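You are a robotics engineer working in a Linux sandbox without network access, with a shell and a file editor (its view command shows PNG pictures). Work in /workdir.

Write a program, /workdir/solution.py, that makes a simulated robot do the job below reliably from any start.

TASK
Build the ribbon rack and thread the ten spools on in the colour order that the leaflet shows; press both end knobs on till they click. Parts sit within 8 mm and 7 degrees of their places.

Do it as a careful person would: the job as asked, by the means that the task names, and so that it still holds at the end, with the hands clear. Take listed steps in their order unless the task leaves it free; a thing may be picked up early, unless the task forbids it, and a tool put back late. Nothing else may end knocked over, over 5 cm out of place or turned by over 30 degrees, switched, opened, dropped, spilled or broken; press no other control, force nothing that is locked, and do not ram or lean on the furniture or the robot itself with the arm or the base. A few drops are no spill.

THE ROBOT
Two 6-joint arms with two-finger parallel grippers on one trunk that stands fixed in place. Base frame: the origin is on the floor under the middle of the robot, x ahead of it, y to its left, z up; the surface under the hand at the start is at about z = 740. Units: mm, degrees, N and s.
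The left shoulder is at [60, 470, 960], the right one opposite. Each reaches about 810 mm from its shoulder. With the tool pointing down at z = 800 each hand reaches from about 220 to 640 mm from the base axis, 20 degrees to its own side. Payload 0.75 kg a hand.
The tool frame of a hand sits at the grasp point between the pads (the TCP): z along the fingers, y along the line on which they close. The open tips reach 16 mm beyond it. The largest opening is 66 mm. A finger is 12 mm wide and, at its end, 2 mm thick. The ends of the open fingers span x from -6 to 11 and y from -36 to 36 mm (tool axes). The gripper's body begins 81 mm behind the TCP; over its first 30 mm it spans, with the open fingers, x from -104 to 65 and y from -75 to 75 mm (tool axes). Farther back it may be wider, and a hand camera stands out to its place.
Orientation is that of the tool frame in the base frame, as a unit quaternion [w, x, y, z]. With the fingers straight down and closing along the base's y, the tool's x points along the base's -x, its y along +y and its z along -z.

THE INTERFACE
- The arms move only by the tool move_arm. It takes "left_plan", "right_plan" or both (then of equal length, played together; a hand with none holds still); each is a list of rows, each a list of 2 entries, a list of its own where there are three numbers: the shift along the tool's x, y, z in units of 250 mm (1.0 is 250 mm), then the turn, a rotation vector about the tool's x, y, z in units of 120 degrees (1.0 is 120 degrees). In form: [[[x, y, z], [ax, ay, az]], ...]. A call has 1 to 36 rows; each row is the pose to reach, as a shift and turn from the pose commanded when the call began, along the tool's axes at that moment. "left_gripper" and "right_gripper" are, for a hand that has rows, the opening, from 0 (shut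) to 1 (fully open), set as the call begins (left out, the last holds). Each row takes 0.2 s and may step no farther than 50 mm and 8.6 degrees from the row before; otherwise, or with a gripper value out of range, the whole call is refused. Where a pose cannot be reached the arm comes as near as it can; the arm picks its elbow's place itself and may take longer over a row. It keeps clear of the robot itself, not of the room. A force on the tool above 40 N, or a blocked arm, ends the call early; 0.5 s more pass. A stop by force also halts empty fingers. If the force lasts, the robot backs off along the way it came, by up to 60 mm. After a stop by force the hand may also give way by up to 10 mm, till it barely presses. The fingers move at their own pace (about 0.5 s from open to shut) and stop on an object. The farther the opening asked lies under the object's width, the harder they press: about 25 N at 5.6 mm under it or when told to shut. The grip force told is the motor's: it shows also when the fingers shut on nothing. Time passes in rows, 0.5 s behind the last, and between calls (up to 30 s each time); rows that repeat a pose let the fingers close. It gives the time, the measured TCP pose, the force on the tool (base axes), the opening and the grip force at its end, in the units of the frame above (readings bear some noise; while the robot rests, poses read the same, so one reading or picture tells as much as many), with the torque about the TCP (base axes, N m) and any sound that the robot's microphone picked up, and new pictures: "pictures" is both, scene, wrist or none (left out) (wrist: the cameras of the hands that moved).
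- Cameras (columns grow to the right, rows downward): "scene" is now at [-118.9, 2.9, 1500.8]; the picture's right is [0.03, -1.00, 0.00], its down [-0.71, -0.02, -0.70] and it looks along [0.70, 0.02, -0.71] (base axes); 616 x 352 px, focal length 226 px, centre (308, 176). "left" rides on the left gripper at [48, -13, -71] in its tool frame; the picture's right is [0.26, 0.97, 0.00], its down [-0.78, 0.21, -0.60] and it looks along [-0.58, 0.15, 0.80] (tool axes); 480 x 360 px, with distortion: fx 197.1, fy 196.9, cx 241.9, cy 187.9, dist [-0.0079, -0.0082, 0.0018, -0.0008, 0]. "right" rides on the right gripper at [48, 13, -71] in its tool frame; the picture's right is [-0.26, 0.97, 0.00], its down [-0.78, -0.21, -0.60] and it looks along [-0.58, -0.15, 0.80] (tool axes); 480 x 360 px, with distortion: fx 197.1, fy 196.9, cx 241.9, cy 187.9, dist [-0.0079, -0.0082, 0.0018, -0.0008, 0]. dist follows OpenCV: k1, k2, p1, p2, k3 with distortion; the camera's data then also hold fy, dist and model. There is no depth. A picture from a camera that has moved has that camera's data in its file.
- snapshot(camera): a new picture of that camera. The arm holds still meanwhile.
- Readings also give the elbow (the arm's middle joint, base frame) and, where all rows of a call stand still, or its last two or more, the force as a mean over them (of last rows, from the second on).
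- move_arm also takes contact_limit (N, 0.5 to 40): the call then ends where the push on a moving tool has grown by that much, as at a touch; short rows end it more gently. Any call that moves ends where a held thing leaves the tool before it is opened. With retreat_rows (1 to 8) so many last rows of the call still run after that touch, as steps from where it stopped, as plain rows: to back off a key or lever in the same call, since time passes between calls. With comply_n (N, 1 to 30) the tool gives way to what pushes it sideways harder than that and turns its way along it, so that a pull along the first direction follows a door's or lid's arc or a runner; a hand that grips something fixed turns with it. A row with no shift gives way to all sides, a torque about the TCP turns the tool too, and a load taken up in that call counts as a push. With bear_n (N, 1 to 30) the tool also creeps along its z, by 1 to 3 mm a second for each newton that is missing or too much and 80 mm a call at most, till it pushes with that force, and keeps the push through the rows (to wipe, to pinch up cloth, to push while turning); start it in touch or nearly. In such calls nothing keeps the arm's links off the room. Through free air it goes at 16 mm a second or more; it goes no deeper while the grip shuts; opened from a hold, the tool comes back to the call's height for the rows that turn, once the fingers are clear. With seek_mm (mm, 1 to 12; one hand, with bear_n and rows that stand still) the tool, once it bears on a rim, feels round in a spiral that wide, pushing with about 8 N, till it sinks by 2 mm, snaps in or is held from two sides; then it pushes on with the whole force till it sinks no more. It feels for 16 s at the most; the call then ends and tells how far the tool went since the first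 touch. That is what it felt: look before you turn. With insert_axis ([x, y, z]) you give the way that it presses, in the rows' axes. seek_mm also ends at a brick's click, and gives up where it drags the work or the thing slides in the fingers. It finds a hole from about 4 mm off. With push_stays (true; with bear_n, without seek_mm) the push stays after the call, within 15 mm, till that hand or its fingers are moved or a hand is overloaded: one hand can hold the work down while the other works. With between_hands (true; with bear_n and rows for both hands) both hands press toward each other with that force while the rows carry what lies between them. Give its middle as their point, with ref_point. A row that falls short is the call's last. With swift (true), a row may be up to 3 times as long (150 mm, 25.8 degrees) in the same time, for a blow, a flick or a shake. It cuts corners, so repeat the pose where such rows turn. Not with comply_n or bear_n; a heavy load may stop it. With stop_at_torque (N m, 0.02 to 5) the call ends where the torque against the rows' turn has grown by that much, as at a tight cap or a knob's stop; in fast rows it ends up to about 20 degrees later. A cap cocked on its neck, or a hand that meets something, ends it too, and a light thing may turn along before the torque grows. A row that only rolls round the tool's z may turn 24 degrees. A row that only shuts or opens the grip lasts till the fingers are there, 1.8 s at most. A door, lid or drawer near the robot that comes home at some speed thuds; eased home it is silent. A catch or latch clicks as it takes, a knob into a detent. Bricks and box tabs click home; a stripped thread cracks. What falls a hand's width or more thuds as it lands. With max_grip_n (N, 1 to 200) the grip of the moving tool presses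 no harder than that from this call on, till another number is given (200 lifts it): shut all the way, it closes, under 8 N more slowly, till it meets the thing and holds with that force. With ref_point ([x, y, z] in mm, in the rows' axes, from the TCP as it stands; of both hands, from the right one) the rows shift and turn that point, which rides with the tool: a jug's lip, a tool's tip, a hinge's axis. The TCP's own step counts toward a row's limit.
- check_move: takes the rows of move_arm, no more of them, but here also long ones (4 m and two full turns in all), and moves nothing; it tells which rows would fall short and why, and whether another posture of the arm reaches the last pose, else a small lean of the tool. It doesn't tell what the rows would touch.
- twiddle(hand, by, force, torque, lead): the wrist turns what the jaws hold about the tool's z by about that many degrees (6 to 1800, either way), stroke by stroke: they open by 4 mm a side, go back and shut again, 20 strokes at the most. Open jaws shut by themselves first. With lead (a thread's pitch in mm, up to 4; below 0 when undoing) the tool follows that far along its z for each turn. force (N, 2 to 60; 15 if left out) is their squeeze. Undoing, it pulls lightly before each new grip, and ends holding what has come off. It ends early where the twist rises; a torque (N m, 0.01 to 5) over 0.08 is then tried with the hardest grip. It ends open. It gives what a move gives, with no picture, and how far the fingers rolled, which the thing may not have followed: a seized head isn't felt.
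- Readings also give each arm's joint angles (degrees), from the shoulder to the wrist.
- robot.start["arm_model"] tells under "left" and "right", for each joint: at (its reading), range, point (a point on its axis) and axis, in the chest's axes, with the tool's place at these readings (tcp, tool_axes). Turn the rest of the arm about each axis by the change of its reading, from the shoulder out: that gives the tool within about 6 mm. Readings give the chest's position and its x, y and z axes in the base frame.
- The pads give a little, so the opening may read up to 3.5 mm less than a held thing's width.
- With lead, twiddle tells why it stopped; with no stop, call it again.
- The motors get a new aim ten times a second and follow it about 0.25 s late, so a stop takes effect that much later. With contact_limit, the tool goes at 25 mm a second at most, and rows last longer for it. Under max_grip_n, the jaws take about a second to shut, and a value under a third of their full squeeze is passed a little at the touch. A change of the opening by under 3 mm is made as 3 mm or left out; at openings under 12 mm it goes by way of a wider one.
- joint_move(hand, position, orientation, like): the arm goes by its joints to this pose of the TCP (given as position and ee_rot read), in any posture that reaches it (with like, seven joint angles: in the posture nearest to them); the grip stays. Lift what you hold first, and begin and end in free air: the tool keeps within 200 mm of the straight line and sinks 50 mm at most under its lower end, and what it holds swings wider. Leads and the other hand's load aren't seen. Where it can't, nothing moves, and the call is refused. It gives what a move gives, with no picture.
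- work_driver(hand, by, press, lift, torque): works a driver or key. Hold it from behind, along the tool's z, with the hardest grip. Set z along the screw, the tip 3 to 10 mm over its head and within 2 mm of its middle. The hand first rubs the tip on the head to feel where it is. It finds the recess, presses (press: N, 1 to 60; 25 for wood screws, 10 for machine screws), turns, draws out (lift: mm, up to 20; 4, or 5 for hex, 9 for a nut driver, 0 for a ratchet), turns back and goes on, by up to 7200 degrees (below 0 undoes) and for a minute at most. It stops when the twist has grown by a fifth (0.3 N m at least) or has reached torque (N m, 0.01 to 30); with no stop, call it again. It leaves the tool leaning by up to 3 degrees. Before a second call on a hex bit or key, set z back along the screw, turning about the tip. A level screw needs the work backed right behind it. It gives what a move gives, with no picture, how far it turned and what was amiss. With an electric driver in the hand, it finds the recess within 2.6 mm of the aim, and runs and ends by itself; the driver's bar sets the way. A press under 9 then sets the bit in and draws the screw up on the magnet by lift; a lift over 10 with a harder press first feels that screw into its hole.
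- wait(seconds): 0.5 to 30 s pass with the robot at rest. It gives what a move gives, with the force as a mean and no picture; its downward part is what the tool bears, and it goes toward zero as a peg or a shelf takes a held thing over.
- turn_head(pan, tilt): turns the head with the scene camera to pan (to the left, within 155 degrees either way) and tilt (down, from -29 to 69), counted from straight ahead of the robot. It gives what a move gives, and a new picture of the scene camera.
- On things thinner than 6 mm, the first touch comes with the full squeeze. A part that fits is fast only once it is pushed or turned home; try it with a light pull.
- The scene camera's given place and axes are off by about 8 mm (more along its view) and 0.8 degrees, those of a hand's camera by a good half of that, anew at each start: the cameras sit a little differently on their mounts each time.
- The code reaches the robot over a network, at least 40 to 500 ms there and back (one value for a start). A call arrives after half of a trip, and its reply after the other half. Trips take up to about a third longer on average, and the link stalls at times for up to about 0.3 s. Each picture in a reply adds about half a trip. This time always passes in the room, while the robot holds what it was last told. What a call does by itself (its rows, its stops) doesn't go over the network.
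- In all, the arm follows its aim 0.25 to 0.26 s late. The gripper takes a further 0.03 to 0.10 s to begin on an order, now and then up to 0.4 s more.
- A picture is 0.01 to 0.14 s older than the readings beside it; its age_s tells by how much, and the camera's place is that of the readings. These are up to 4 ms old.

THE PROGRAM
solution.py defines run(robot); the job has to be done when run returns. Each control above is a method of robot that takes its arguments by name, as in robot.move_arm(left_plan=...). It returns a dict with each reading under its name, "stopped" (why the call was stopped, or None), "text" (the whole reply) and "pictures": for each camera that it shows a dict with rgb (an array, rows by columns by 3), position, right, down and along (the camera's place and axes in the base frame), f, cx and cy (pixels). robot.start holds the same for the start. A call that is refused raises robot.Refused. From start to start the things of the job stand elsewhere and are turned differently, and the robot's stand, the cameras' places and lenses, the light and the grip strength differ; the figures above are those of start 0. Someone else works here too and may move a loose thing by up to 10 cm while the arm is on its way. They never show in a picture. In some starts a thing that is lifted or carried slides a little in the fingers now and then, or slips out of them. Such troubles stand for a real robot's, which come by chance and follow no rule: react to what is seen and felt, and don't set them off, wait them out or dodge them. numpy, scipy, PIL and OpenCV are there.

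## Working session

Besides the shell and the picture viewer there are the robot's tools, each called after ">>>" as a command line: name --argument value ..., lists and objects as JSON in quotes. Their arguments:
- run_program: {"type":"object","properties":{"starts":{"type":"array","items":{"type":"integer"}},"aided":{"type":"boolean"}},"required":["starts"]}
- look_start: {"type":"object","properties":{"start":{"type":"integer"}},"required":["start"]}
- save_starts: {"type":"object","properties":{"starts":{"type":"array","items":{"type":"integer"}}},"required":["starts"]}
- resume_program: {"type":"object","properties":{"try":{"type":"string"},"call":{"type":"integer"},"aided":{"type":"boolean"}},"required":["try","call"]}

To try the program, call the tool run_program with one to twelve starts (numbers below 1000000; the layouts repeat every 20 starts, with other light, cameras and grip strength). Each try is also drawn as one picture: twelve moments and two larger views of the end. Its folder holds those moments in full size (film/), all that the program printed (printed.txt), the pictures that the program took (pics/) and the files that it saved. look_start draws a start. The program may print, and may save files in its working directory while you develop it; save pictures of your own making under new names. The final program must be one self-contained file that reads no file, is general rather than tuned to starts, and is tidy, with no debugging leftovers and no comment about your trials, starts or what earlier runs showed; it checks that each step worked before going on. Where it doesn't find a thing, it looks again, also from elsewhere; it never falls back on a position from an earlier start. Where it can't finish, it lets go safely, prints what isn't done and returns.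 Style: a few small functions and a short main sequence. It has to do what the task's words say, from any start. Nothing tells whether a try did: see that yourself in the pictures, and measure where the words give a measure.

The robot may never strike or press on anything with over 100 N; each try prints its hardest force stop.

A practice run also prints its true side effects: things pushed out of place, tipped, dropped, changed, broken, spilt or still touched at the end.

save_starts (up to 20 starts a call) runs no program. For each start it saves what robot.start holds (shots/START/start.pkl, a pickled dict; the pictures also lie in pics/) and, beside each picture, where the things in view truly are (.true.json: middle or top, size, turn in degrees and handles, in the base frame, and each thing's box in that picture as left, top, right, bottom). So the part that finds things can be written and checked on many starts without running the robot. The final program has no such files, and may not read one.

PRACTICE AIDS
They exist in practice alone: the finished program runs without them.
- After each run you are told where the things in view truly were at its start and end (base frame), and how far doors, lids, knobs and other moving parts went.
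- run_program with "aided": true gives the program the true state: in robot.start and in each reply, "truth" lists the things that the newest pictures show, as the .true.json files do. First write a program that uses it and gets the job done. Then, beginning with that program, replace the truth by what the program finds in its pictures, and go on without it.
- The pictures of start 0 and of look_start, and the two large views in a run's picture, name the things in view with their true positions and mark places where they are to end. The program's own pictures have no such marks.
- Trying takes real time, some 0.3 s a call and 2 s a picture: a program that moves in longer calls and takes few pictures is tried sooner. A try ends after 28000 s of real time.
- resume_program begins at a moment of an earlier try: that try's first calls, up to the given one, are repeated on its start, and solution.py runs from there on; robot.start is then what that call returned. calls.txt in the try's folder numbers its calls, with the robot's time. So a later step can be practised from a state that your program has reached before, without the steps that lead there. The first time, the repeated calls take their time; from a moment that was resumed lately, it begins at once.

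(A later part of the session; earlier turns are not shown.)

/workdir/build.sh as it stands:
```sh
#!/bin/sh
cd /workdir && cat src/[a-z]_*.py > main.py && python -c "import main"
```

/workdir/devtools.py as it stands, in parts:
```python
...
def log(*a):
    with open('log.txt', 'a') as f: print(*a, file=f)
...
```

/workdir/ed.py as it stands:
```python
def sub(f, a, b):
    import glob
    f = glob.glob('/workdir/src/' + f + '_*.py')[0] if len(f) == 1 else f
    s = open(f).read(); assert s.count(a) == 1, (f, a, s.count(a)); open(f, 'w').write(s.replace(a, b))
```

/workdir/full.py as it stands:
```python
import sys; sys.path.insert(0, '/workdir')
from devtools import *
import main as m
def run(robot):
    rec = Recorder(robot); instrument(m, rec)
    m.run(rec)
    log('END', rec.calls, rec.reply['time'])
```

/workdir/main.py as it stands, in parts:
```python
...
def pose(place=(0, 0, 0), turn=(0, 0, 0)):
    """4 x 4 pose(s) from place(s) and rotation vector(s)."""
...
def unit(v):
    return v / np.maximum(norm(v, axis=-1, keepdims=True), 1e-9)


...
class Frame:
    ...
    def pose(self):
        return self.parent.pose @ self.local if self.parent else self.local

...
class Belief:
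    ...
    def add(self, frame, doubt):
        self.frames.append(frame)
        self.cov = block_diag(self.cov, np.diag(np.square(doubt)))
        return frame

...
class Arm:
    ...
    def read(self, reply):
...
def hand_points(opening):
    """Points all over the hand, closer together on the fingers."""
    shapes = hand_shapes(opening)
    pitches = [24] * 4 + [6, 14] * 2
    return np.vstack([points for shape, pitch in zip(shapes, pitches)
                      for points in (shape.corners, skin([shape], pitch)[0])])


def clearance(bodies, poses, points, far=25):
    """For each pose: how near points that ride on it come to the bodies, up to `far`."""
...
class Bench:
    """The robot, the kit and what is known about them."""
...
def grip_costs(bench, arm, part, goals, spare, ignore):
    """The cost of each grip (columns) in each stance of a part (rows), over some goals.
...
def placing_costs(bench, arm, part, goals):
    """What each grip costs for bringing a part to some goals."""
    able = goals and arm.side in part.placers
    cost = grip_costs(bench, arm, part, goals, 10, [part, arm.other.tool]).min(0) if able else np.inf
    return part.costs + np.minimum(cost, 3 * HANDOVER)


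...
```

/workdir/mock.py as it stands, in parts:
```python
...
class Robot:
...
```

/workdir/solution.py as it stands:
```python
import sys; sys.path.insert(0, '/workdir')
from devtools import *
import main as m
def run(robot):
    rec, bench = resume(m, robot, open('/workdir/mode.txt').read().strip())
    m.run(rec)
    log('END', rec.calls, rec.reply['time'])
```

```bash
cd /workdir; cat > t80.py <<'EOF'
from devtools import *
import main as m, mock, sys, re
from main import *
b = Bench(mock.Robot(0)); parts = {p.name: p for p in b.parts}
for f in sorted(glob.glob('runs/04[789]_*/log.txt')):
    L = open(f).read().split('\n'); seen = set()
    for i, l in enumerate(L):
        if l.startswith('== pick'):
            name = l[8:]
            c = next((x for x in L[i:i+4] if 'choose' in x), None)
            if not c or name in ('tie bar', 'upright') or name in seen: continue
            seen.add(name)
            z, x, at = (np.array(v.split(), float) for v in re.findall(r'\[([^\]]*)\]', c))
            p = parts[name]; z = unit(z); x = unit(x - z * (x @ z)); T = np.eye(4); T[:3, :3] = np.c_[x, np.cross(z, x), z]; T[:3, 3] = (p.pose @ (*at, 1))[:3]
            w = 11 if 'rod' in name else (20 if abs(T[1, 1]) > .8 else 24 if 'knob' in name else 47)
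            room = clearance([b.rails], T[None], hand_points(w), 10)[0]
            res = next((x for x in L[i:i+40] if 'shut_on' in x), '')
            if room < 4: print(f[5:18], name, c.split()[2], z.round(2), w, 'room', room.round(1), res[:90])
EOF
python t80.py
```

```text
047_start2005 blue spool left [ 0.25 -0.25 -0.93] 47 room 3.3   [289-294] shut_on ('left', 'blue spool', 46.9, array([ 0.25, -0.25, -0.94]))
047_start2005 purple spool left [ 0.   -0.5  -0.87] 47 room 3.4   [345-351] shut_on ('left', 'purple spool', 45.4, array([ 0.  , -0.5 , -0.87]))
047_start2005 pink spool left [ 0.43 -0.5  -0.75] 47 room 0.2   [400-407] shut_on ('left', 'pink spool', 45.9, array([ 0.44, -0.5 , -0.75]))
047_start2005 teal spool left [ 0.   -0.26 -0.97] 47 room 3.8   [480-484] shut_on ('left', 'teal spool', 45.4, array([-0.  , -0.26, -0.97]))
047_start2005 near knob left [-0.    0.26 -0.97] 24 room 2.2   [653-658] shut_on ('left', 'near knob', 22.6, array([ 0.  ,  0.26, -0.97]))
047_start2006 blue spool left [ 0.25 -0.25 -0.94] 47 room 3.4   [205-210] shut_on ('left', 'blue spool', 46.9, array([ 0.24, -0.25, -0.94]))
047_start2006 purple spool left [-0.   -0.49 -0.87] 47 room 3.4   [256-262] shut_on ('left', 'purple spool', 45.2, array([ 0.01, -0.5 , -0.86]))
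047_start2006 pink spool left [ 0.43 -0.5  -0.75] 47 room 0.2   [311-315] shut_on ('left', 'pink spool', 45.9, array([ 0.43, -0.5 , -0.75]))
047_start2006 green spool left [-0.   -0.26 -0.97] 47 room 3.8   [335-342] shut_on ('left', 'green spool', 45.5, array([-0.01, -0.26, -0.97]))
047_start2006 teal spool left [-0.   -0.26 -0.97] 47 room 3.8   [390-396] shut_on ('left', 'teal spool', 45.5, array([-0.  , -0.26, -0.97]))
047_start2006 black spool left [-0.   -0.26 -0.97] 47 room 3.8   [416-422] shut_on ('left', 'black spool', 45.5, array([ 0.  , -0.26, -0.97]))
047_start2006 near knob left [-0.    0.26 -0.97] 24 room 2.2   [585-590] shut_on ('left', 'near knob', 22.4, array([-0.  ,  0.26, -0.96]))
047_start2009 orange spool left [ 0.   -0.5  -0.87] 47 room 3.4   [274-278] shut_on ('left', 'orange spool', 45.3, array([ 0.  , -0.5 , -0.87]))
047_start2009 yellow spool right [ 0.    0.26 -0.97] 47 room 3.8   [323-329] shut_on ('right', 'yellow spool', 45.3, array([ 0.01,  0.26, -0.97]))
047_start2009 pink spool right [ 0.36  0.71 -0.61] 47 room -0.7   [349-356] shut_on ('right', 'pink spool', 46.2, array([ 0.36,  0.71, -0.61]))
047_start2009 green spool right [ 0.   -0.26 -0.97] 47 room 3.8   [376-381] shut_on ('right', 'green spool', 45.3, array([ 0.01, -0.26, -0.96]))
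047_start2009 teal spool right [ 0.    0.26 -0.97] 47 room 3.8   [425-432] shut_on ('right', 'teal spool', 45.3, array([ 0.  ,  0.27, -0.96]))
047_start2009 far knob left [ 0.   -0.27 -0.96] 24 room 2.2 !! [551] FAILURE in shut_on: the fingers missed the far knob @ ['shut_on']
047_start2014 orange spool right [-0.    0.26 -0.97] 47 room 3.8   [230-234] shut_on ('right', 'orange spool', 45.4, array([-0.  ,  0.26, -0.96]))
047_start2014 purple spool right [-0.    0.51 -0.86] 47 room 3.5   [254-259] shut_on ('right', 'purple spool', 45.2, array([ 0.01,  0.51, -0.86]))
047_start2014 yellow spool right [-0.    0.26 -0.97] 47 room 3.8   [279-286] shut_on ('right', 'yellow spool', 45.4, array([-0.  ,  0.26, -0.96]))
047_start2014 pink spool right [ 0.22  0.5  -0.84] 47 room 2.4   [307-314] shut_on ('right', 'pink spool', 46.7, array([ 0.22,  0.5 , -0.84]))
047_start2014 green spool right [-0.   -0.26 -0.97] 47 room 3.8   [335-340] shut_on ('right', 'green spool', 45.4, array([ 0.  , -0.25, -0.97]))
047_start2014 grey spool right [-0.    0.5  -0.86] 47 room 3.4   [361-366] shut_on ('right', 'grey spool', 45.2, array([ 0.  ,  0.5 , -0.86]))
047_start2014 teal spool right [-0.    0.26 -0.97] 47 room 3.8   [387-394] shut_on ('right', 'teal spool', 45.4, array([-0.  ,  0.26, -0.97]))
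047_start2014 black spool right [-0.    0.5  -0.86] 47 room 3.4   [414-419] shut_on ('right', 'black spool', 45.2, array([ 0.01,  0.5 , -0.87]))
047_start2014 far knob left [-0.   -0.26 -0.97] 24 room 2.2   [510-515] shut_on ('left', 'far knob', 22.2, array([-0.  , -0.26, -0.97]))
048_start3001 purple spool right [ 0.   -0.24 -0.97] 47 room 3.8   [226-233] shut_on ('right', 'purple spool', 45.2, array([ 0.  , -0.25, -0.97]))
048_start3001 pink spool right [-0.    0.26 -0.97] 47 room 3.8   [281-288] shut_on ('right', 'pink spool', 45.2, array([-0.01,  0.26, -0.96]))
048_start3001 grey spool right [-0.    0.26 -0.97] 47 room 3.8   [335-340] shut_on ('right', 'grey spool', 45.2, array([-0.  ,  0.26, -0.97]))
048_start3001 black spool right [ 0.   -0.25 -0.97] 47 room 3.8   [388-393] shut_on ('right', 'black spool', 45.2, array([ 0.  , -0.25, -0.97]))
048_start3001 far knob right [-0.01  0.69 -0.72] 24 room -0.0 !! [485] FAILURE in shut_on: the fingers missed the far knob @ ['shut_on']
048_start3005 blue spool left [ 0.25 -0.26 -0.93] 47 room 3.3   [221-225] shut_on ('left', 'blue spool', 46.8, array([ 0.25, -0.26, -0.93]))
048_start3005 purple spool left [-0.   -0.49 -0.87] 47 room 3.4   [272-276] shut_on ('left', 'purple spool', 45.4, array([ 0.  , -0.49, -0.87]))
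048_start3005 pink spool left [ 0.43 -0.5  -0.75] 47 room 0.2   [322-329] shut_on ('left', 'pink spool', 45.8, array([ 0.43, -0.5 , -0.75]))
048_start3005 green spool left [ 0.   -0.26 -0.97] 47 room 3.8   [349-354] shut_on ('left', 'green spool', 45.4, array([ 0.  , -0.26, -0.97]))
048_start3005 teal spool left [ 0.   -0.26 -0.97] 47 room 3.8   [401-406] shut_on ('left', 'teal spool', 45.4, array([ 0.01, -0.27, -0.96]))
048_start3005 black spool left [ 0.   -0.26 -0.97] 47 room 3.8   [426-431] shut_on ('left', 'black spool', 45.4, array([ 0.  , -0.26, -0.96]))
048_start3005 near knob left [ 0.    0.25 -0.97] 24 room 2.2   [555-559] shut_on ('left', 'near knob', 22.5, array([-0.  ,  0.25, -0.97]))
048_start3006 blue spool left [ 0.25 -0.25 -0.93] 47 room 3.3   [178-183] shut_on ('left', 'blue spool', 46.8, array([ 0.24, -0.25, -0.94]))
048_start3006 purple spool left [-0.   -0.5  -0.87] 47 room 3.3   [229-235] shut_on ('left', 'purple spool', 45.2, array([-0.  , -0.49, -0.87]))
048_start3006 pink spool left [ 0.43 -0.5  -0.75] 47 room 0.2   [283-290] shut_on ('left', 'pink spool', 45.9, array([ 0.43, -0.5 , -0.75]))
048_start3006 green spool left [-0.   -0.26 -0.97] 47 room 3.8   [310-315] shut_on ('left', 'green spool', 45.4, array([ 0.01, -0.26, -0.96]))
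048_start3006 teal spool left [-0.   -0.26 -0.97] 47 room 3.8   [363-368] shut_on ('left', 'teal spool', 45.4, array([-0.  , -0.26, -0.97]))
048_start3006 black spool left [-0.   -0.26 -0.97] 47 room 3.8   [388-392] shut_on ('left', 'black spool', 45.2, array([-0.  , -0.26, -0.97]))
048_start3018 orange spool left [ 0.   -0.26 -0.97] 47 room 3.8   [204-211] shut_on ('left', 'orange spool', 45.3, array([ 0.  , -0.25, -0.97]))
048_start3018 purple spool right [-0.    0.5  -0.86] 47 room 3.3   [232-238] shut_on ('right', 'purple spool', 45.3, array([-0.  ,  0.5 , -0.86]))
048_start3018 yellow spool right [-0.    0.26 -0.97] 47 room 3.8   [258-265] shut_on ('right', 'yellow spool', 45.3, array([-0.  ,  0.25, -0.97]))
048_start3018 green spool right [-0.    0.26 -0.97] 47 room 3.8   [311-315] shut_on ('right', 'green spool', 45.3, array([ 0.  ,  0.27, -0.96]))
048_start3018 grey spool right [-0.    0.5  -0.86] 47 room 3.4   [335-339] shut_on ('right', 'grey spool', 45.3, array([ 0.  ,  0.5 , -0.86]))
048_start3018 teal spool right [-0.    0.26 -0.97] 47 room 3.8   [359-364] shut_on ('right', 'teal spool', 45.3, array([ 0.  ,  0.26, -0.97]))
048_start3018 black spool right [-0.    0.5  -0.86] 47 room 3.4   [384-388] shut_on ('right', 'black spool', 45.3, array([-0.  ,  0.5 , -0.87]))
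048_start3018 far knob left [ 0.   -0.27 -0.96] 24 room 2.2   [461-465] shut_on ('left', 'far knob', 22.3, array([ 0.01, -0.27, -0.96]))
```

```bash
cd /workdir; cat > p5.py <<'EOF'
from ed import sub
sub('g', '''def choose(bench, part, goals, spare):
    """The hand, its pose on the part and the part's width there that best suit picking and placing."""
    placing = {arm: placing_costs(bench, arm, part, goals) for arm in bench.arms}
    options, stances = [], part.pose @ part.symmetries
    for arm in bench.arms:
        take = grip_costs(bench, arm, part, [pose(40 * Z) @ stances, stances], spare, [arm.other.tool])
        for width in np.unique(part.widths):  # the fingers must not catch on the kit's rails as they shut
            good = np.isfinite(take) & (part.widths == width)
            room = clearance([bench.rails], (stances[:, None] @ part.grips)[good], hand_points(round(width)), 3)
            take[good] += np.where(room < 1, np.inf, 3 * (room < 2.5))
''', '''def taking_costs(bench, arm, part, spare):
    """The cost of each stance and grip for picking a part up.
    A knob lies so low that the fingers could catch on its rails as they shut."""
    stances = part.pose @ part.symmetries
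    cost = grip_costs(bench, arm, part, [pose(40 * Z) @ stances, stances], spare, [arm.other.tool])
    if part in (rod.knob for rod in bench.rods):
        for width in np.unique(part.widths):
            good = np.isfinite(cost) & (part.widths == width)
            room = clearance([bench.rails], (stances[:, None] @ part.grips)[good], hand_points(round(width)), 3)
            cost[good] += np.where(room < 2.5, np.inf, 0)
    return cost


def choose(bench, part, goals, spare):
    """The hand, its pose on the part and the part's width there that best suit picking and placing."""
    placing = {arm: placing_costs(bench, arm, part, goals) for arm in bench.arms}
    options = []
    for arm in bench.arms:
        take = taking_costs(bench, arm, part, spare)
''')
EOF
python p5.py; ./build.sh; OMP_NUM_THREADS=1 NOISE=0.7 python mock.py 6,7,1 > m1.txt 2>&1 & OMP_NUM_THREADS=1 NOISE=0.7 python mock.py 9,14,19 > m2.txt 2>&1; wait; grep -h 'FAIL\|calls\|Error\|TIGHT\|NOVIEW' m1.txt m2.txt | cut -c1-250; grep -h 'spool' m1.txt m2.txt | awk '{n[$1]+=gsub(/:w/,"")} END{for(k in n) printf "%s:%d ", k, n[k]}'; grep -h 'st[3-9]\|stinf.*stinf' m1.txt m2.txt | cut -c1-200
```

```text
6 calls 463
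7 calls 465
1 calls 492
9 calls 460
14 calls 496
19 calls 464
1:10 6:10 7:10 9:10 14:10 19:10 9 grey spool R:w47,z[-0.0.7-0.7] st3.2 (2s)
9 tie bar L:w7.6,z[0.60.-0.8] st3.6/1 (4s)
```

```bash
cd /workdir; cp -r src src_050; cp main.py main_050.py; cp full.py solution.py; rm -rf runs/03[57]_*/ov runs/037_*/replies.pkl
```

```text
(no output)
```

>>> run_program --starts '[4000,4001,4002,4003,4005,4007,4012,4015,4017,4019]'

```text
start 4000: the program ran to its end; ended at 1266 s after 570 calls; force stops 0; side effects: none; picture: runs/050_start4000/film.png
truly, at the start (base frame, mm): white upright middle [480.0, 251.0, 797.0], turned -90.0 degrees; headed rod middle [342.0, 104.0, 767.0], turned 0.0 degrees; blue ribbon spool middle [471.0, -105.0, 772.0], turned 0.0 degrees; purple ribbon spool middle [388.0, -161.0, 772.0], turned 0.0 degrees; pink ribbon spool middle [554.0, -105.0, 772.0], turned 0.0 degrees; grey ribbon spool middle [388.0, -49.0, 772.0], turned 0.0 degrees; black ribbon spool middle [305.0, -105.0, 772.0], turned 0.0 degrees; headed rod middle [286.0, 104.0, 767.0], turned 0.0 degrees; red ribbon spool middle [554.0, -161.0, 772.0], turned 0.0 degrees; orange ribbon spool middle [305.0, -49.0, 772.0], turned 0.0 degrees; yellow ribbon spool middle [471.0, -161.0, 772.0], turned 0.0 degrees; green ribbon spool middle [305.0, -161.0, 772.0], turned 0.0 degrees; teal ribbon spool middle [388.0, -105.0, 772.0], turned 0.0 degrees; white tie bar middle [400.0, 340.0, 765.0], turned 35.0 degrees; brown end knob middle [325.0, 330.0, 761.0], turned 0.0 degrees; brown end knob middle [325.0, 267.0, 761.0], turned 0.0 degrees
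truly, at the end (base frame, mm): white upright middle [475.0, 156.0, 805.0], turned -90.0 degrees; headed rod middle [517.0, 102.0, 823.0], turned 166.0 degrees; blue ribbon spool middle [517.0, 121.0, 821.0], turned 4.0 degrees; purple ribbon spool middle [517.0, 101.0, 820.0], turned 4.0 degrees; pink ribbon spool middle [517.0, 80.0, 819.0], turned 3.0 degrees; grey ribbon spool middle [517.0, 60.0, 819.0], turned 36.0 degrees; black ribbon spool middle [517.0, 40.0, 818.0], turned 36.0 degrees; headed rod middle [431.0, 102.0, 823.0], turned 14.0 degrees; red ribbon spool middle [432.0, 121.0, 821.0], turned 2.0 degrees; orange ribbon spool middle [431.0, 101.0, 820.0], turned 8.0 degrees; yellow ribbon spool middle [431.0, 81.0, 819.0], turned 8.0 degrees; green ribbon spool middle [431.0, 61.0, 819.0], turned 172.0 degrees; teal ribbon spool middle [431.0, 41.0, 818.0], turned 8.0 degrees; white tie bar middle [475.0, 26.0, 819.0], turned -90.0 degrees; brown end knob middle [431.0, 12.0, 820.0], turned -177.0 degrees; brown end knob middle [517.0, 12.0, 820.0], turned -178.0 degrees
The rack is built.

start 4001: the program ran to its end; ended at 1301 s after 564 calls; force stops 0; side effects: none; picture: runs/050_start4001/film.png
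truly, at the start (base frame, mm): white upright middle [521.0, 180.0, 797.0], turned 138.0 degrees; headed rod middle [342.0, 4.0, 767.0], turned 0.0 degrees; blue ribbon spool middle [471.0, -205.0, 772.0], turned 0.0 degrees; purple ribbon spool middle [388.0, -261.0, 772.0], turned 0.0 degrees; pink ribbon spool middle [554.0, -205.0, 772.0], turned 0.0 degrees; grey ribbon spool middle [388.0, -149.0, 772.0], turned 0.0 degrees; black ribbon spool middle [305.0, -205.0, 772.0], turned 0.0 degrees; headed rod middle [286.0, 4.0, 767.0], turned 0.0 degrees; red ribbon spool middle [554.0, -261.0, 772.0], turned 0.0 degrees; orange ribbon spool middle [305.0, -149.0, 772.0], turned 0.0 degrees; yellow ribbon spool middle [471.0, -261.0, 772.0], turned 0.0 degrees; green ribbon spool middle [305.0, -261.0, 772.0], turned 0.0 degrees; teal ribbon spool middle [388.0, -205.0, 772.0], turned 0.0 degrees; white tie bar middle [376.0, 268.0, 765.0], turned -97.0 degrees; brown end knob middle [325.0, 230.0, 761.0], turned 0.0 degrees; brown end knob middle [325.0, 167.0, 761.0], turned 0.0 degrees
truly, at the end (base frame, mm): white upright middle [475.0, 56.0, 805.0], turned -90.0 degrees; headed rod middle [518.0, 2.0, 823.0], turned 14.0 degrees; blue ribbon spool middle [518.0, 24.0, 821.0], turned 4.0 degrees; purple ribbon spool middle [518.0, 4.0, 820.0], turned 114.0 degrees; pink ribbon spool middle [517.0, -16.0, 819.0], turned 4.0 degrees; grey ribbon spool middle [517.0, -36.0, 819.0], turned 8.0 degrees; black ribbon spool middle [518.0, -56.0, 818.0], turned 52.0 degrees; headed rod middle [432.0, 2.0, 823.0], turned 14.0 degrees; red ribbon spool middle [432.0, 21.0, 821.0], turned 173.0 degrees; orange ribbon spool middle [432.0, 1.0, 820.0], turned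 173.0 degrees; yellow ribbon spool middle [432.0, -19.0, 819.0], turned 174.0 degrees; green ribbon spool middle [432.0, -39.0, 819.0], turned 10.0 degrees; teal ribbon spool middle [432.0, -59.0, 818.0], turned 10.0 degrees; white tie bar middle [475.0, -72.0, 819.0], turned -88.0 degrees; brown end knob middle [432.0, -89.0, 820.0], turned -170.0 degrees; brown end knob middle [517.0, -89.0, 820.0], turned 7.0 degrees
The rack is built.

start 4002: the program ran to its end; ended at 1518 s after 592 calls; force stops 0; side effects: none; picture: runs/050_start4002/film.png
truly, at the start (base frame, mm): white upright middle [433.0, 353.0, 797.0], turned -94.0 degrees; headed rod middle [342.0, 154.0, 767.0], turned 0.0 degrees; blue ribbon spool middle [471.0, -55.0, 772.0], turned 0.0 degrees; purple ribbon spool middle [388.0, -111.0, 772.0], turned 0.0 degrees; pink ribbon spool middle [554.0, -55.0, 772.0], turned 0.0 degrees; grey ribbon spool middle [388.0, 1.0, 772.0], turned 0.0 degrees; black ribbon spool middle [305.0, -55.0, 772.0], turned 0.0 degrees; headed rod middle [286.0, 154.0, 767.0], turned 0.0 degrees; red ribbon spool middle [554.0, -111.0, 772.0], turned 0.0 degrees; orange ribbon spool middle [305.0, 1.0, 772.0], turned 0.0 degrees; yellow ribbon spool middle [471.0, -111.0, 772.0], turned 0.0 degrees; green ribbon spool middle [305.0, -111.0, 772.0], turned 0.0 degrees; teal ribbon spool middle [388.0, -55.0, 772.0], turned 0.0 degrees; white tie bar middle [551.0, 408.0, 765.0], turned -99.0 degrees; brown end knob middle [325.0, 380.0, 761.0], turned 0.0 degrees; brown end knob middle [325.0, 317.0, 761.0], turned 0.0 degrees
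truly, at the end (base frame, mm): white upright middle [475.0, 206.0, 805.0], turned -90.0 degrees; blue ribbon spool middle [517.0, 170.0, 821.0], turned 2.0 degrees; purple ribbon spool middle [518.0, 150.0, 820.0], turned 8.0 degrees; pink ribbon spool middle [518.0, 130.0, 819.0], turned 2.0 degrees; grey ribbon spool middle [516.0, 110.0, 819.0], turned 2.0 degrees; black ribbon spool middle [516.0, 90.0, 818.0], turned 2.0 degrees; red ribbon spool middle [432.0, 172.0, 821.0], turned 1.0 degrees; orange ribbon spool middle [431.0, 152.0, 820.0], turned 7.0 degrees; yellow ribbon spool middle [431.0, 132.0, 819.0], turned 3.0 degrees; green ribbon spool middle [431.0, 112.0, 819.0], turned 12.0 degrees; teal ribbon spool middle [430.0, 92.0, 818.0], turned 7.0 degrees; white tie bar middle [473.0, 77.0, 819.0], turned -91.0 degrees; brown end knob middle [430.0, 61.0, 820.0], turned -175.0 degrees; brown end knob middle [516.0, 61.0, 820.0], turned -179.0 degrees; large thumb nut middle [310.0, 490.0, 757.0], turned -90.0 degrees; black rubber roller middle [403.0, 551.0, 765.0], turned 0.0 degrees
The rack is built.

start 4003: the program ran to its end; ended at 1376 s after 634 calls; force stops 0; side effects: none; picture: runs/050_start4003/film.png
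truly, at the start (base frame, mm): white upright middle [419.0, 251.0, 797.0], turned -151.0 degrees; headed rod middle [342.0, 54.0, 767.0], turned 0.0 degrees; blue ribbon spool middle [471.0, -155.0, 772.0], turned 0.0 degrees; purple ribbon spool middle [388.0, -211.0, 772.0], turned 0.0 degrees; pink ribbon spool middle [554.0, -155.0, 772.0], turned 0.0 degrees; grey ribbon spool middle [388.0, -99.0, 772.0], turned 0.0 degrees; black ribbon spool middle [305.0, -155.0, 772.0], turned 0.0 degrees; headed rod middle [286.0, 54.0, 767.0], turned 0.0 degrees; red ribbon spool middle [554.0, -211.0, 772.0], turned 0.0 degrees; orange ribbon spool middle [305.0, -99.0, 772.0], turned 0.0 degrees; yellow ribbon spool middle [471.0, -211.0, 772.0], turned 0.0 degrees; green ribbon spool middle [305.0, -211.0, 772.0], turned 0.0 degrees; teal ribbon spool middle [388.0, -155.0, 772.0], turned 0.0 degrees; white tie bar middle [579.0, 219.0, 765.0], turned -168.0 degrees; brown end knob middle [325.0, 280.0, 761.0], turned 0.0 degrees; brown end knob middle [325.0, 217.0, 761.0], turned 0.0 degrees
truly, at the end (base frame, mm): white upright middle [475.0, 106.0, 805.0], turned 90.0 degrees; blue ribbon spool middle [518.0, 71.0, 821.0], turned 3.0 degrees; purple ribbon spool middle [518.0, 51.0, 820.0], turned 39.0 degrees; pink ribbon spool middle [518.0, 31.0, 819.0], turned 3.0 degrees; grey ribbon spool middle [518.0, 11.0, 819.0], turned 8.0 degrees; black ribbon spool middle [517.0, -9.0, 818.0], turned 5.0 degrees; headed rod middle [432.0, 52.0, 823.0], turned 14.0 degrees; red ribbon spool middle [432.0, 71.0, 821.0], turned 4.0 degrees; orange ribbon spool middle [432.0, 51.0, 820.0], turned 75.0 degrees; yellow ribbon spool middle [432.0, 31.0, 819.0],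 turned 44.0 degrees; green ribbon spool middle [431.0, 11.0, 819.0], turned 172.0 degrees; teal ribbon spool middle [431.0, -9.0, 818.0], turned 8.0 degrees; white tie bar middle [475.0, -23.0, 819.0], turned -90.0 degrees; brown end knob middle [431.0, -39.0, 820.0], turned -172.0 degrees; brown end knob middle [517.0, -39.0, 820.0], turned -177.0 degrees; black rubber roller middle [403.0, 451.0, 765.0], turned 0.0 degrees
Trouble: the upright jams in the slot.
The rack is built.

start 4005: the program ran to its end; ended at 1302 s after 543 calls; force stops 0; side effects: none; picture: runs/050_start4005/film.png
truly, at the start (base frame, mm): white upright middle [530.0, 351.0, 797.0], turned -90.0 degrees; headed rod middle [392.0, 204.0, 767.0], turned 0.0 degrees; blue ribbon spool middle [521.0, -5.0, 772.0], turned 0.0 degrees; purple ribbon spool middle [438.0, -61.0, 772.0], turned 0.0 degrees; pink ribbon spool middle [604.0, -5.0, 772.0], turned 0.0 degrees; grey ribbon spool middle [438.0, 51.0, 772.0], turned 0.0 degrees; black ribbon spool middle [355.0, -5.0, 772.0], turned 0.0 degrees; headed rod middle [336.0, 204.0, 767.0], turned 0.0 degrees; red ribbon spool middle [604.0, -61.0, 772.0], turned 0.0 degrees; orange ribbon spool middle [355.0, 51.0, 772.0], turned 0.0 degrees; yellow ribbon spool middle [521.0, -61.0, 772.0], turned 0.0 degrees; green ribbon spool middle [355.0, -61.0, 772.0], turned 0.0 degrees; teal ribbon spool middle [438.0, -5.0, 772.0], turned 0.0 degrees; white tie bar middle [530.0, 434.0, 765.0], turned -90.0 degrees; brown end knob middle [375.0, 430.0, 761.0], turned 0.0 degrees; brown end knob middle [375.0, 367.0, 761.0], turned 0.0 degrees
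truly, at the end (base frame, mm): white upright middle [525.0, 255.0, 805.0], turned -90.0 degrees; blue ribbon spool middle [568.0, 219.0, 821.0], turned 179.0 degrees; purple ribbon spool middle [567.0, 199.0, 820.0], turned 9.0 degrees; pink ribbon spool middle [567.0, 179.0, 819.0], turned 173.0 degrees; grey ribbon spool middle [567.0, 159.0, 819.0], turned 10.0 degrees; black ribbon spool middle [567.0, 139.0, 818.0], turned 3.0 degrees; red ribbon spool middle [482.0, 219.0, 821.0], turned 2.0 degrees; orange ribbon spool middle [482.0, 199.0, 820.0], turned 7.0 degrees; yellow ribbon spool middle [482.0, 179.0, 819.0], turned 1.0 degrees; green ribbon spool middle [481.0, 159.0, 819.0], turned 7.0 degrees; teal ribbon spool middle [481.0, 139.0, 818.0], turned 7.0 degrees; white tie bar middle [524.0, 125.0, 819.0], turned 90.0 degrees; brown end knob middle [481.0, 110.0, 820.0], turned -180.0 degrees; brown end knob middle [566.0, 110.0, 820.0], turned 179.0 degrees; large thumb nut middle [360.0, 540.0, 757.0], turned -90.0 degrees; large thumb nut middle [360.0, 598.0, 757.0], turned -90.0 degrees
The rack is built.

start 4007: the program ran to its end; ended at 1382 s after 570 calls; force stops 0; side effects: none; picture: runs/050_start4007/film.png
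truly, at the start (base frame, mm): white upright middle [480.0, 351.0, 797.0], turned -90.0 degrees; headed rod middle [342.0, 204.0, 767.0], turned 0.0 degrees; blue ribbon spool middle [471.0, -5.0, 772.0], turned 0.0 degrees; purple ribbon spool middle [388.0, -61.0, 772.0], turned 0.0 degrees; pink ribbon spool middle [554.0, -5.0, 772.0], turned 0.0 degrees; grey ribbon spool middle [388.0, 51.0, 772.0], turned 0.0 degrees; black ribbon spool middle [305.0, -5.0, 772.0], turned 0.0 degrees; headed rod middle [286.0, 204.0, 767.0], turned 0.0 degrees; red ribbon spool middle [554.0, -61.0, 772.0], turned 0.0 degrees; orange ribbon spool middle [305.0, 51.0, 772.0], turned 0.0 degrees; yellow ribbon spool middle [471.0, -61.0, 772.0], turned 0.0 degrees; green ribbon spool middle [305.0, -61.0, 772.0], turned 0.0 degrees; teal ribbon spool middle [388.0, -5.0, 772.0], turned 0.0 degrees; white tie bar middle [604.0, 251.0, 765.0], turned -178.0 degrees; brown end knob middle [325.0, 430.0, 761.0], turned 0.0 degrees; brown end knob middle [325.0, 367.0, 761.0], turned 0.0 degrees
truly, at the end (base frame, mm): white upright middle [475.0, 256.0, 805.0], turned -90.0 degrees; headed rod middle [518.0, 202.0, 823.0], turned 166.0 degrees; blue ribbon spool middle [518.0, 221.0, 821.0], turned 9.0 degrees; purple ribbon spool middle [518.0, 201.0, 820.0], turned 9.0 degrees; pink ribbon spool middle [517.0, 181.0, 819.0], turned 3.0 degrees; grey ribbon spool middle [518.0, 161.0, 819.0], turned 3.0 degrees; black ribbon spool middle [518.0, 141.0, 818.0], turned 9.0 degrees; headed rod middle [432.0, 202.0, 823.0], turned 12.0 degrees; red ribbon spool middle [432.0, 220.0, 821.0], turned 2.0 degrees; orange ribbon spool middle [432.0, 200.0, 820.0], turned 172.0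 degrees; yellow ribbon spool middle [432.0, 180.0, 819.0], turned 4.0 degrees; green ribbon spool middle [431.0, 160.0, 819.0], turned 8.0 degrees; teal ribbon spool middle [431.0, 140.0, 818.0], turned 8.0 degrees; white tie bar middle [474.0, 126.0, 819.0], turned -90.0 degrees; brown end knob middle [431.0, 111.0, 820.0], turned -179.0 degrees; brown end knob middle [517.0, 111.0, 820.0], turned -179.0 degrees
The rack is built.

start 4012: the program ran to its end; ended at 1584 s after 591 calls; force stops 0; side effects: none; picture: runs/050_start4012/film.png
truly, at the start (base frame, mm): white upright middle [474.0, 241.0, 797.0], turned 38.0 degrees; headed rod middle [392.0, 54.0, 767.0], turned 0.0 degrees; blue ribbon spool middle [521.0, -155.0, 772.0], turned 0.0 degrees; purple ribbon spool middle [438.0, -211.0, 772.0], turned 0.0 degrees; pink ribbon spool middle [604.0, -155.0, 772.0], turned 0.0 degrees; grey ribbon spool middle [438.0, -99.0, 772.0], turned 0.0 degrees; black ribbon spool middle [355.0, -155.0, 772.0], turned 0.0 degrees; headed rod middle [336.0, 54.0, 767.0], turned 0.0 degrees; red ribbon spool middle [604.0, -211.0, 772.0], turned 0.0 degrees; orange ribbon spool middle [355.0, -99.0, 772.0], turned 0.0 degrees; yellow ribbon spool middle [521.0, -211.0, 772.0], turned 0.0 degrees; green ribbon spool middle [355.0, -211.0, 772.0], turned 0.0 degrees; teal ribbon spool middle [438.0, -155.0, 772.0], turned 0.0 degrees; white tie bar middle [634.0, 248.0, 765.0], turned -168.0 degrees; brown end knob middle [375.0, 280.0, 761.0], turned 0.0 degrees; brown end knob middle [375.0, 217.0, 761.0], turned 0.0 degrees
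truly, at the end (base frame, mm): white upright middle [526.0, 106.0, 805.0], turned -90.0 degrees; headed rod middle [569.0, 52.0, 823.0], turned 166.0 degrees; blue ribbon spool middle [569.0, 70.0, 821.0], turned 4.0 degrees; purple ribbon spool middle [569.0, 50.0, 820.0], turned 133.0 degrees; pink ribbon spool middle [570.0, 30.0, 819.0], turned 10.0 degrees; grey ribbon spool middle [569.0, 10.0, 819.0], turned 4.0 degrees; black ribbon spool middle [569.0, -10.0, 818.0], turned 49.0 degrees; headed rod middle [482.0, 52.0, 823.0], turned 12.0 degrees; red ribbon spool middle [483.0, 70.0, 821.0], turned 108.0 degrees; orange ribbon spool middle [482.0, 50.0, 820.0], turned 176.0 degrees; yellow ribbon spool middle [483.0, 30.0, 819.0], turned 171.0 degrees; green ribbon spool middle [482.0, 10.0, 819.0], turned 13.0 degrees; teal ribbon spool middle [482.0, -10.0, 818.0], turned 172.0 degrees; white tie bar middle [526.0, -24.0, 819.0], turned 90.0 degrees; brown end knob middle [481.0, -38.0, 820.0], turned -169.0 degrees; brown end knob middle [569.0, -39.0, 820.0], turned -178.0 degrees
The rack is built.

start 4015: the program ran to its end; ended at 1368 s after 562 calls; force stops 0; side effects: none; picture: runs/050_start4015/film.png
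truly, at the start (base frame, mm): white upright middle [480.0, 351.0, 797.0], turned -90.0 degrees; headed rod middle [342.0, 204.0, 767.0], turned 0.0 degrees; blue ribbon spool middle [471.0, -5.0, 772.0], turned 0.0 degrees; purple ribbon spool middle [388.0, -61.0, 772.0], turned 0.0 degrees; pink ribbon spool middle [554.0, -5.0, 772.0], turned 0.0 degrees; grey ribbon spool middle [388.0, 51.0, 772.0], turned 0.0 degrees; black ribbon spool middle [305.0, -5.0, 772.0], turned 0.0 degrees; headed rod middle [286.0, 204.0, 767.0], turned 0.0 degrees; red ribbon spool middle [554.0, -61.0, 772.0], turned 0.0 degrees; orange ribbon spool middle [305.0, 51.0, 772.0], turned 0.0 degrees; yellow ribbon spool middle [471.0, -61.0, 772.0], turned 0.0 degrees; green ribbon spool middle [305.0, -61.0, 772.0], turned 0.0 degrees; teal ribbon spool middle [388.0, -5.0, 772.0], turned 0.0 degrees; white tie bar middle [448.0, 493.0, 753.0], turned 104.0 degrees; brown end knob middle [325.0, 430.0, 761.0], turned 0.0 degrees; brown end knob middle [325.0, 367.0, 761.0], turned 0.0 degrees
truly, at the end (base frame, mm): white upright middle [474.0, 256.0, 805.0], turned -90.0 degrees; headed rod middle [517.0, 202.0, 823.0], turned 166.0 degrees; blue ribbon spool middle [517.0, 220.0, 821.0], turned 7.0 degrees; purple ribbon spool middle [517.0, 200.0, 820.0], turned 8.0 degrees; pink ribbon spool middle [517.0, 180.0, 819.0], turned 86.0 degrees; grey ribbon spool middle [517.0, 160.0, 819.0], turned 8.0 degrees; black ribbon spool middle [516.0, 140.0, 818.0], turned 7.0 degrees; headed rod middle [431.0, 202.0, 823.0], turned 12.0 degrees; red ribbon spool middle [430.0, 223.0, 821.0], turned 2.0 degrees; orange ribbon spool middle [430.0, 203.0, 820.0], turned 7.0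 degrees; yellow ribbon spool middle [430.0, 183.0, 819.0], turned 1.0 degrees; green ribbon spool middle [431.0, 163.0, 819.0], turned 7.0 degrees; teal ribbon spool middle [431.0, 142.0, 818.0], turned 7.0 degrees; white tie bar middle [474.0, 127.0, 819.0], turned -91.0 degrees; brown end knob middle [430.0, 111.0, 820.0], turned -178.0 degrees; brown end knob middle [516.0, 111.0, 820.0], turned -179.0 degrees
The rack is built.

start 4017: the program ran to its end; ended at 1332 s after 615 calls; force stops 0; side effects: none; picture: runs/050_start4017/film.png
truly, at the start (base frame, mm): white upright middle [580.0, 201.0, 797.0], turned -90.0 degrees; headed rod middle [442.0, 54.0, 767.0], turned 0.0 degrees; blue ribbon spool middle [571.0, -155.0, 772.0], turned 0.0 degrees; purple ribbon spool middle [488.0, -211.0, 772.0], turned 0.0 degrees; pink ribbon spool middle [654.0, -155.0, 772.0], turned 0.0 degrees; grey ribbon spool middle [488.0, -99.0, 772.0], turned 0.0 degrees; black ribbon spool middle [405.0, -155.0, 772.0], turned 0.0 degrees; headed rod middle [386.0, 54.0, 767.0], turned 0.0 degrees; red ribbon spool middle [654.0, -211.0, 772.0], turned 0.0 degrees; orange ribbon spool middle [405.0, -99.0, 772.0], turned 0.0 degrees; yellow ribbon spool middle [571.0, -211.0, 772.0], turned 0.0 degrees; green ribbon spool middle [405.0, -211.0, 772.0], turned 0.0 degrees; teal ribbon spool middle [488.0, -155.0, 772.0], turned 0.0 degrees; white tie bar middle [549.0, 299.0, 765.0], turned -89.0 degrees; brown end knob middle [425.0, 280.0, 761.0], turned 0.0 degrees; brown end knob middle [425.0, 217.0, 761.0], turned 0.0 degrees
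truly, at the end (base frame, mm): white upright middle [576.0, 106.0, 805.0], turned -90.0 degrees; headed rod middle [619.0, 52.0, 823.0], turned 4.0 degrees; blue ribbon spool middle [619.0, 70.0, 821.0], turned 4.0 degrees; purple ribbon spool middle [618.0, 50.0, 820.0], turned 2.0 degrees; pink ribbon spool middle [619.0, 30.0, 819.0], turned 4.0 degrees; grey ribbon spool middle [619.0, 10.0, 819.0], turned 8.0 degrees; black ribbon spool middle [619.0, -10.0, 818.0], turned 2.0 degrees; headed rod middle [533.0, 52.0, 823.0], turned 12.0 degrees; red ribbon spool middle [533.0, 71.0, 821.0], turned 8.0 degrees; orange ribbon spool middle [533.0, 51.0, 820.0], turned 3.0 degrees; yellow ribbon spool middle [532.0, 31.0, 819.0], turned 2.0 degrees; green ribbon spool middle [533.0, 11.0, 819.0], turned 1.0 degrees; teal ribbon spool middle [533.0, -9.0, 818.0], turned 1.0 degrees; white tie bar middle [576.0, -24.0, 819.0], turned 90.0 degrees; brown end knob middle [532.0, -39.0, 820.0], turned -177.0 degrees; brown end knob middle [619.0, -39.0, 820.0], turned -179.0 degrees
The rack is built.

start 4019: the program ran to its end; ended at 1419 s after 575 calls; force stops 0; side effects: none; picture: runs/050_start4019/film.png
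truly, at the start (base frame, mm): white upright middle [514.0, 196.0, 797.0], turned -105.0 degrees; headed rod middle [342.0, 54.0, 767.0], turned 0.0 degrees; blue ribbon spool middle [471.0, -155.0, 772.0], turned 0.0 degrees; purple ribbon spool middle [388.0, -211.0, 772.0], turned 0.0 degrees; pink ribbon spool middle [554.0, -155.0, 772.0], turned 0.0 degrees; grey ribbon spool middle [388.0, -99.0, 772.0], turned 0.0 degrees; black ribbon spool middle [305.0, -155.0, 772.0], turned 0.0 degrees; headed rod middle [286.0, 54.0, 767.0], turned 0.0 degrees; red ribbon spool middle [554.0, -211.0, 772.0], turned 0.0 degrees; orange ribbon spool middle [305.0, -99.0, 772.0], turned 0.0 degrees; yellow ribbon spool middle [471.0, -211.0, 772.0], turned 0.0 degrees; green ribbon spool middle [305.0, -211.0, 772.0], turned 0.0 degrees; teal ribbon spool middle [388.0, -155.0, 772.0], turned 0.0 degrees; white tie bar middle [607.0, 326.0, 756.0], turned -97.0 degrees; brown end knob middle [325.0, 280.0, 761.0], turned 0.0 degrees; brown end knob middle [325.0, 217.0, 761.0], turned 0.0 degrees
truly, at the end (base frame, mm): white upright middle [475.0, 106.0, 805.0], turned 90.0 degrees; headed rod middle [518.0, 52.0, 823.0], turned 167.0 degrees; blue ribbon spool middle [518.0, 72.0, 821.0], turned 4.0 degrees; purple ribbon spool middle [518.0, 52.0, 820.0], turned 39.0 degrees; pink ribbon spool middle [517.0, 32.0, 819.0], turned 7.0 degrees; grey ribbon spool middle [518.0, 12.0, 819.0], turned 4.0 degrees; black ribbon spool middle [517.0, -8.0, 818.0], turned 8.0 degrees; headed rod middle [431.0, 52.0, 823.0], turned 13.0 degrees; red ribbon spool middle [432.0, 70.0, 821.0], turned 8.0 degrees; orange ribbon spool middle [432.0, 50.0, 820.0], turned 8.0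 degrees; yellow ribbon spool middle [431.0, 30.0, 819.0], turned 172.0 degrees; green ribbon spool middle [431.0, 10.0, 819.0], turned 172.0 degrees; teal ribbon spool middle [431.0, -10.0, 818.0], turned 8.0 degrees; white tie bar middle [474.0, -24.0, 819.0], turned 90.0 degrees; brown end knob middle [431.0, -39.0, 820.0], turned -176.0 degrees; brown end knob middle [518.0, -39.0, 820.0], turned -175.0 degrees
The rack is built.
```

```bash
cd /workdir; for r in runs/050_*; do echo "--- $r $(tail -1 $r/log.txt)"; grep '^#####\|^!!\|^== hand\|^== feel\|^== witn\|^== put\|lead_in.*False\|borne False\|squeeze\|^== find' $r/log.txt | sed 's/time .*//; s/@ .*//; s/\[[0-9-]*\]//; s/##### fit_/|/; s/spool [a-z]* rod //; s/ spool//; s/== //; s/array.*//' | tr -s ' ' | tr '\n' ' ' | cut -c1-900; echo; done
```

```text
--- runs/050_start4000 END 570 1265.8
##### survey  find upright find tie bar |upright  witness |rod far rod  witness |rod near rod  witness |red  |blue  |orange  |purple  |yellow  |pink  |green  |grey  |teal  |black  |tie  |knob far rod  hand over far knob feel  squeeze True |knob near rod  hand over near knob  squeeze True ##### finish  

--- runs/050_start4001 END 564 1300.9
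##### survey  find upright find tie bar |upright  witness |rod far rod  witness |rod near rod  witness |red  |blue  |orange  |purple  |yellow  |pink  |green  |grey  |teal  |black  |tie  hand over tie bar |knob far rod  feel  squeeze True |knob near rod  hand over near knob  squeeze True ##### finish  

--- runs/050_start4002 END 592 1517.9
##### survey  find upright find tie bar |upright  witness feel |rod far rod  witness feel  lead_in ('left', False,  witness |rod near rod  witness |red  |blue  |orange  |purple  |yellow  |pink  |green  |grey  |teal  |black  |tie  |knob far rod  hand over far knob  squeeze True |knob near rod  hand over near knob  squeeze True ##### finish  

--- runs/050_start4003 END 634 1375.5
##### survey  find upright find tie bar |upright  witness !! FAILURE in fit_upright: the upright jams in the slot  |upright  witness |rod far rod  witness |rod near rod  witness |red  |blue  |orange  |purple  |yellow  |pink  |green  |grey  |teal  |black  |tie  |knob far rod  hand over far knob  squeeze True |knob near rod  hand over near knob  squeeze True ##### finish  

--- runs/050_start4005 END 543 1302.4
##### survey  find upright find tie bar |upright  witness |rod far rod  witness feel |rod near rod  witness |red  |blue  |orange  |purple  |yellow  |pink  |green  |grey  |teal  |black  |tie  |knob far rod  hand over far knob  squeeze True |knob near rod  hand over near knob  squeeze True ##### finish  

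--- runs/050_start4007 END 570 1381.5
##### survey  find upright find tie bar |upright  witness |rod far rod  witness |rod near rod  witness |red  |blue  |orange  |purple  |yellow  |pink  |green  |grey  |teal  |black  |tie  |knob far rod  hand over far knob feel  squeeze True |knob near rod  hand over near knob  squeeze True ##### finish  

--- runs/050_start4012 END 591 1583.8
##### survey  find upright find tie bar |upright  witness |rod far rod  witness |rod near rod  witness |red  |blue  |orange  |purple  |yellow  |pink  |green  |grey  |teal  |black  |tie  hand over tie bar feel |knob far rod  hand over far knob  squeeze True |knob near rod  hand over near knob feel  squeeze True ##### finish  

--- runs/050_start4015 END 562 1367.8
##### survey  find upright find tie bar |upright  witness |rod far rod  witness |rod near rod  witness |red  |blue  |orange  |purple  |yellow  |pink  |green  |grey  |teal  |black  |tie  hand over tie bar hand over tie bar |knob far rod  hand over far knob  squeeze True |knob near rod  hand over near knob  squeeze True ##### finish  

--- runs/050_start4017 END 615 1332.3
##### survey  find upright find tie bar |upright  witness feel feel  lead_in ('left', False,  witness witness |rod far rod  witness feel |rod near rod  witness |red  |blue  |orange  |purple  |yellow  |pink  |green  |grey  |teal  |black  |tie  hand over tie bar |knob far rod  hand over far knob  squeeze True |knob near rod  hand over near knob  squeeze True ##### finish  

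--- runs/050_start4019 END 575 1419.0
##### survey  find upright find tie bar |upright  witness feel |rod far rod  witness |rod near rod  witness |red  |blue  |orange  |purple  |yellow  |pink  |green  |grey  |teal  |black  |tie  hand over tie bar |knob far rod  hand over far knob  squeeze True |knob near rod  hand over near knob  squeeze True ##### finish  
```

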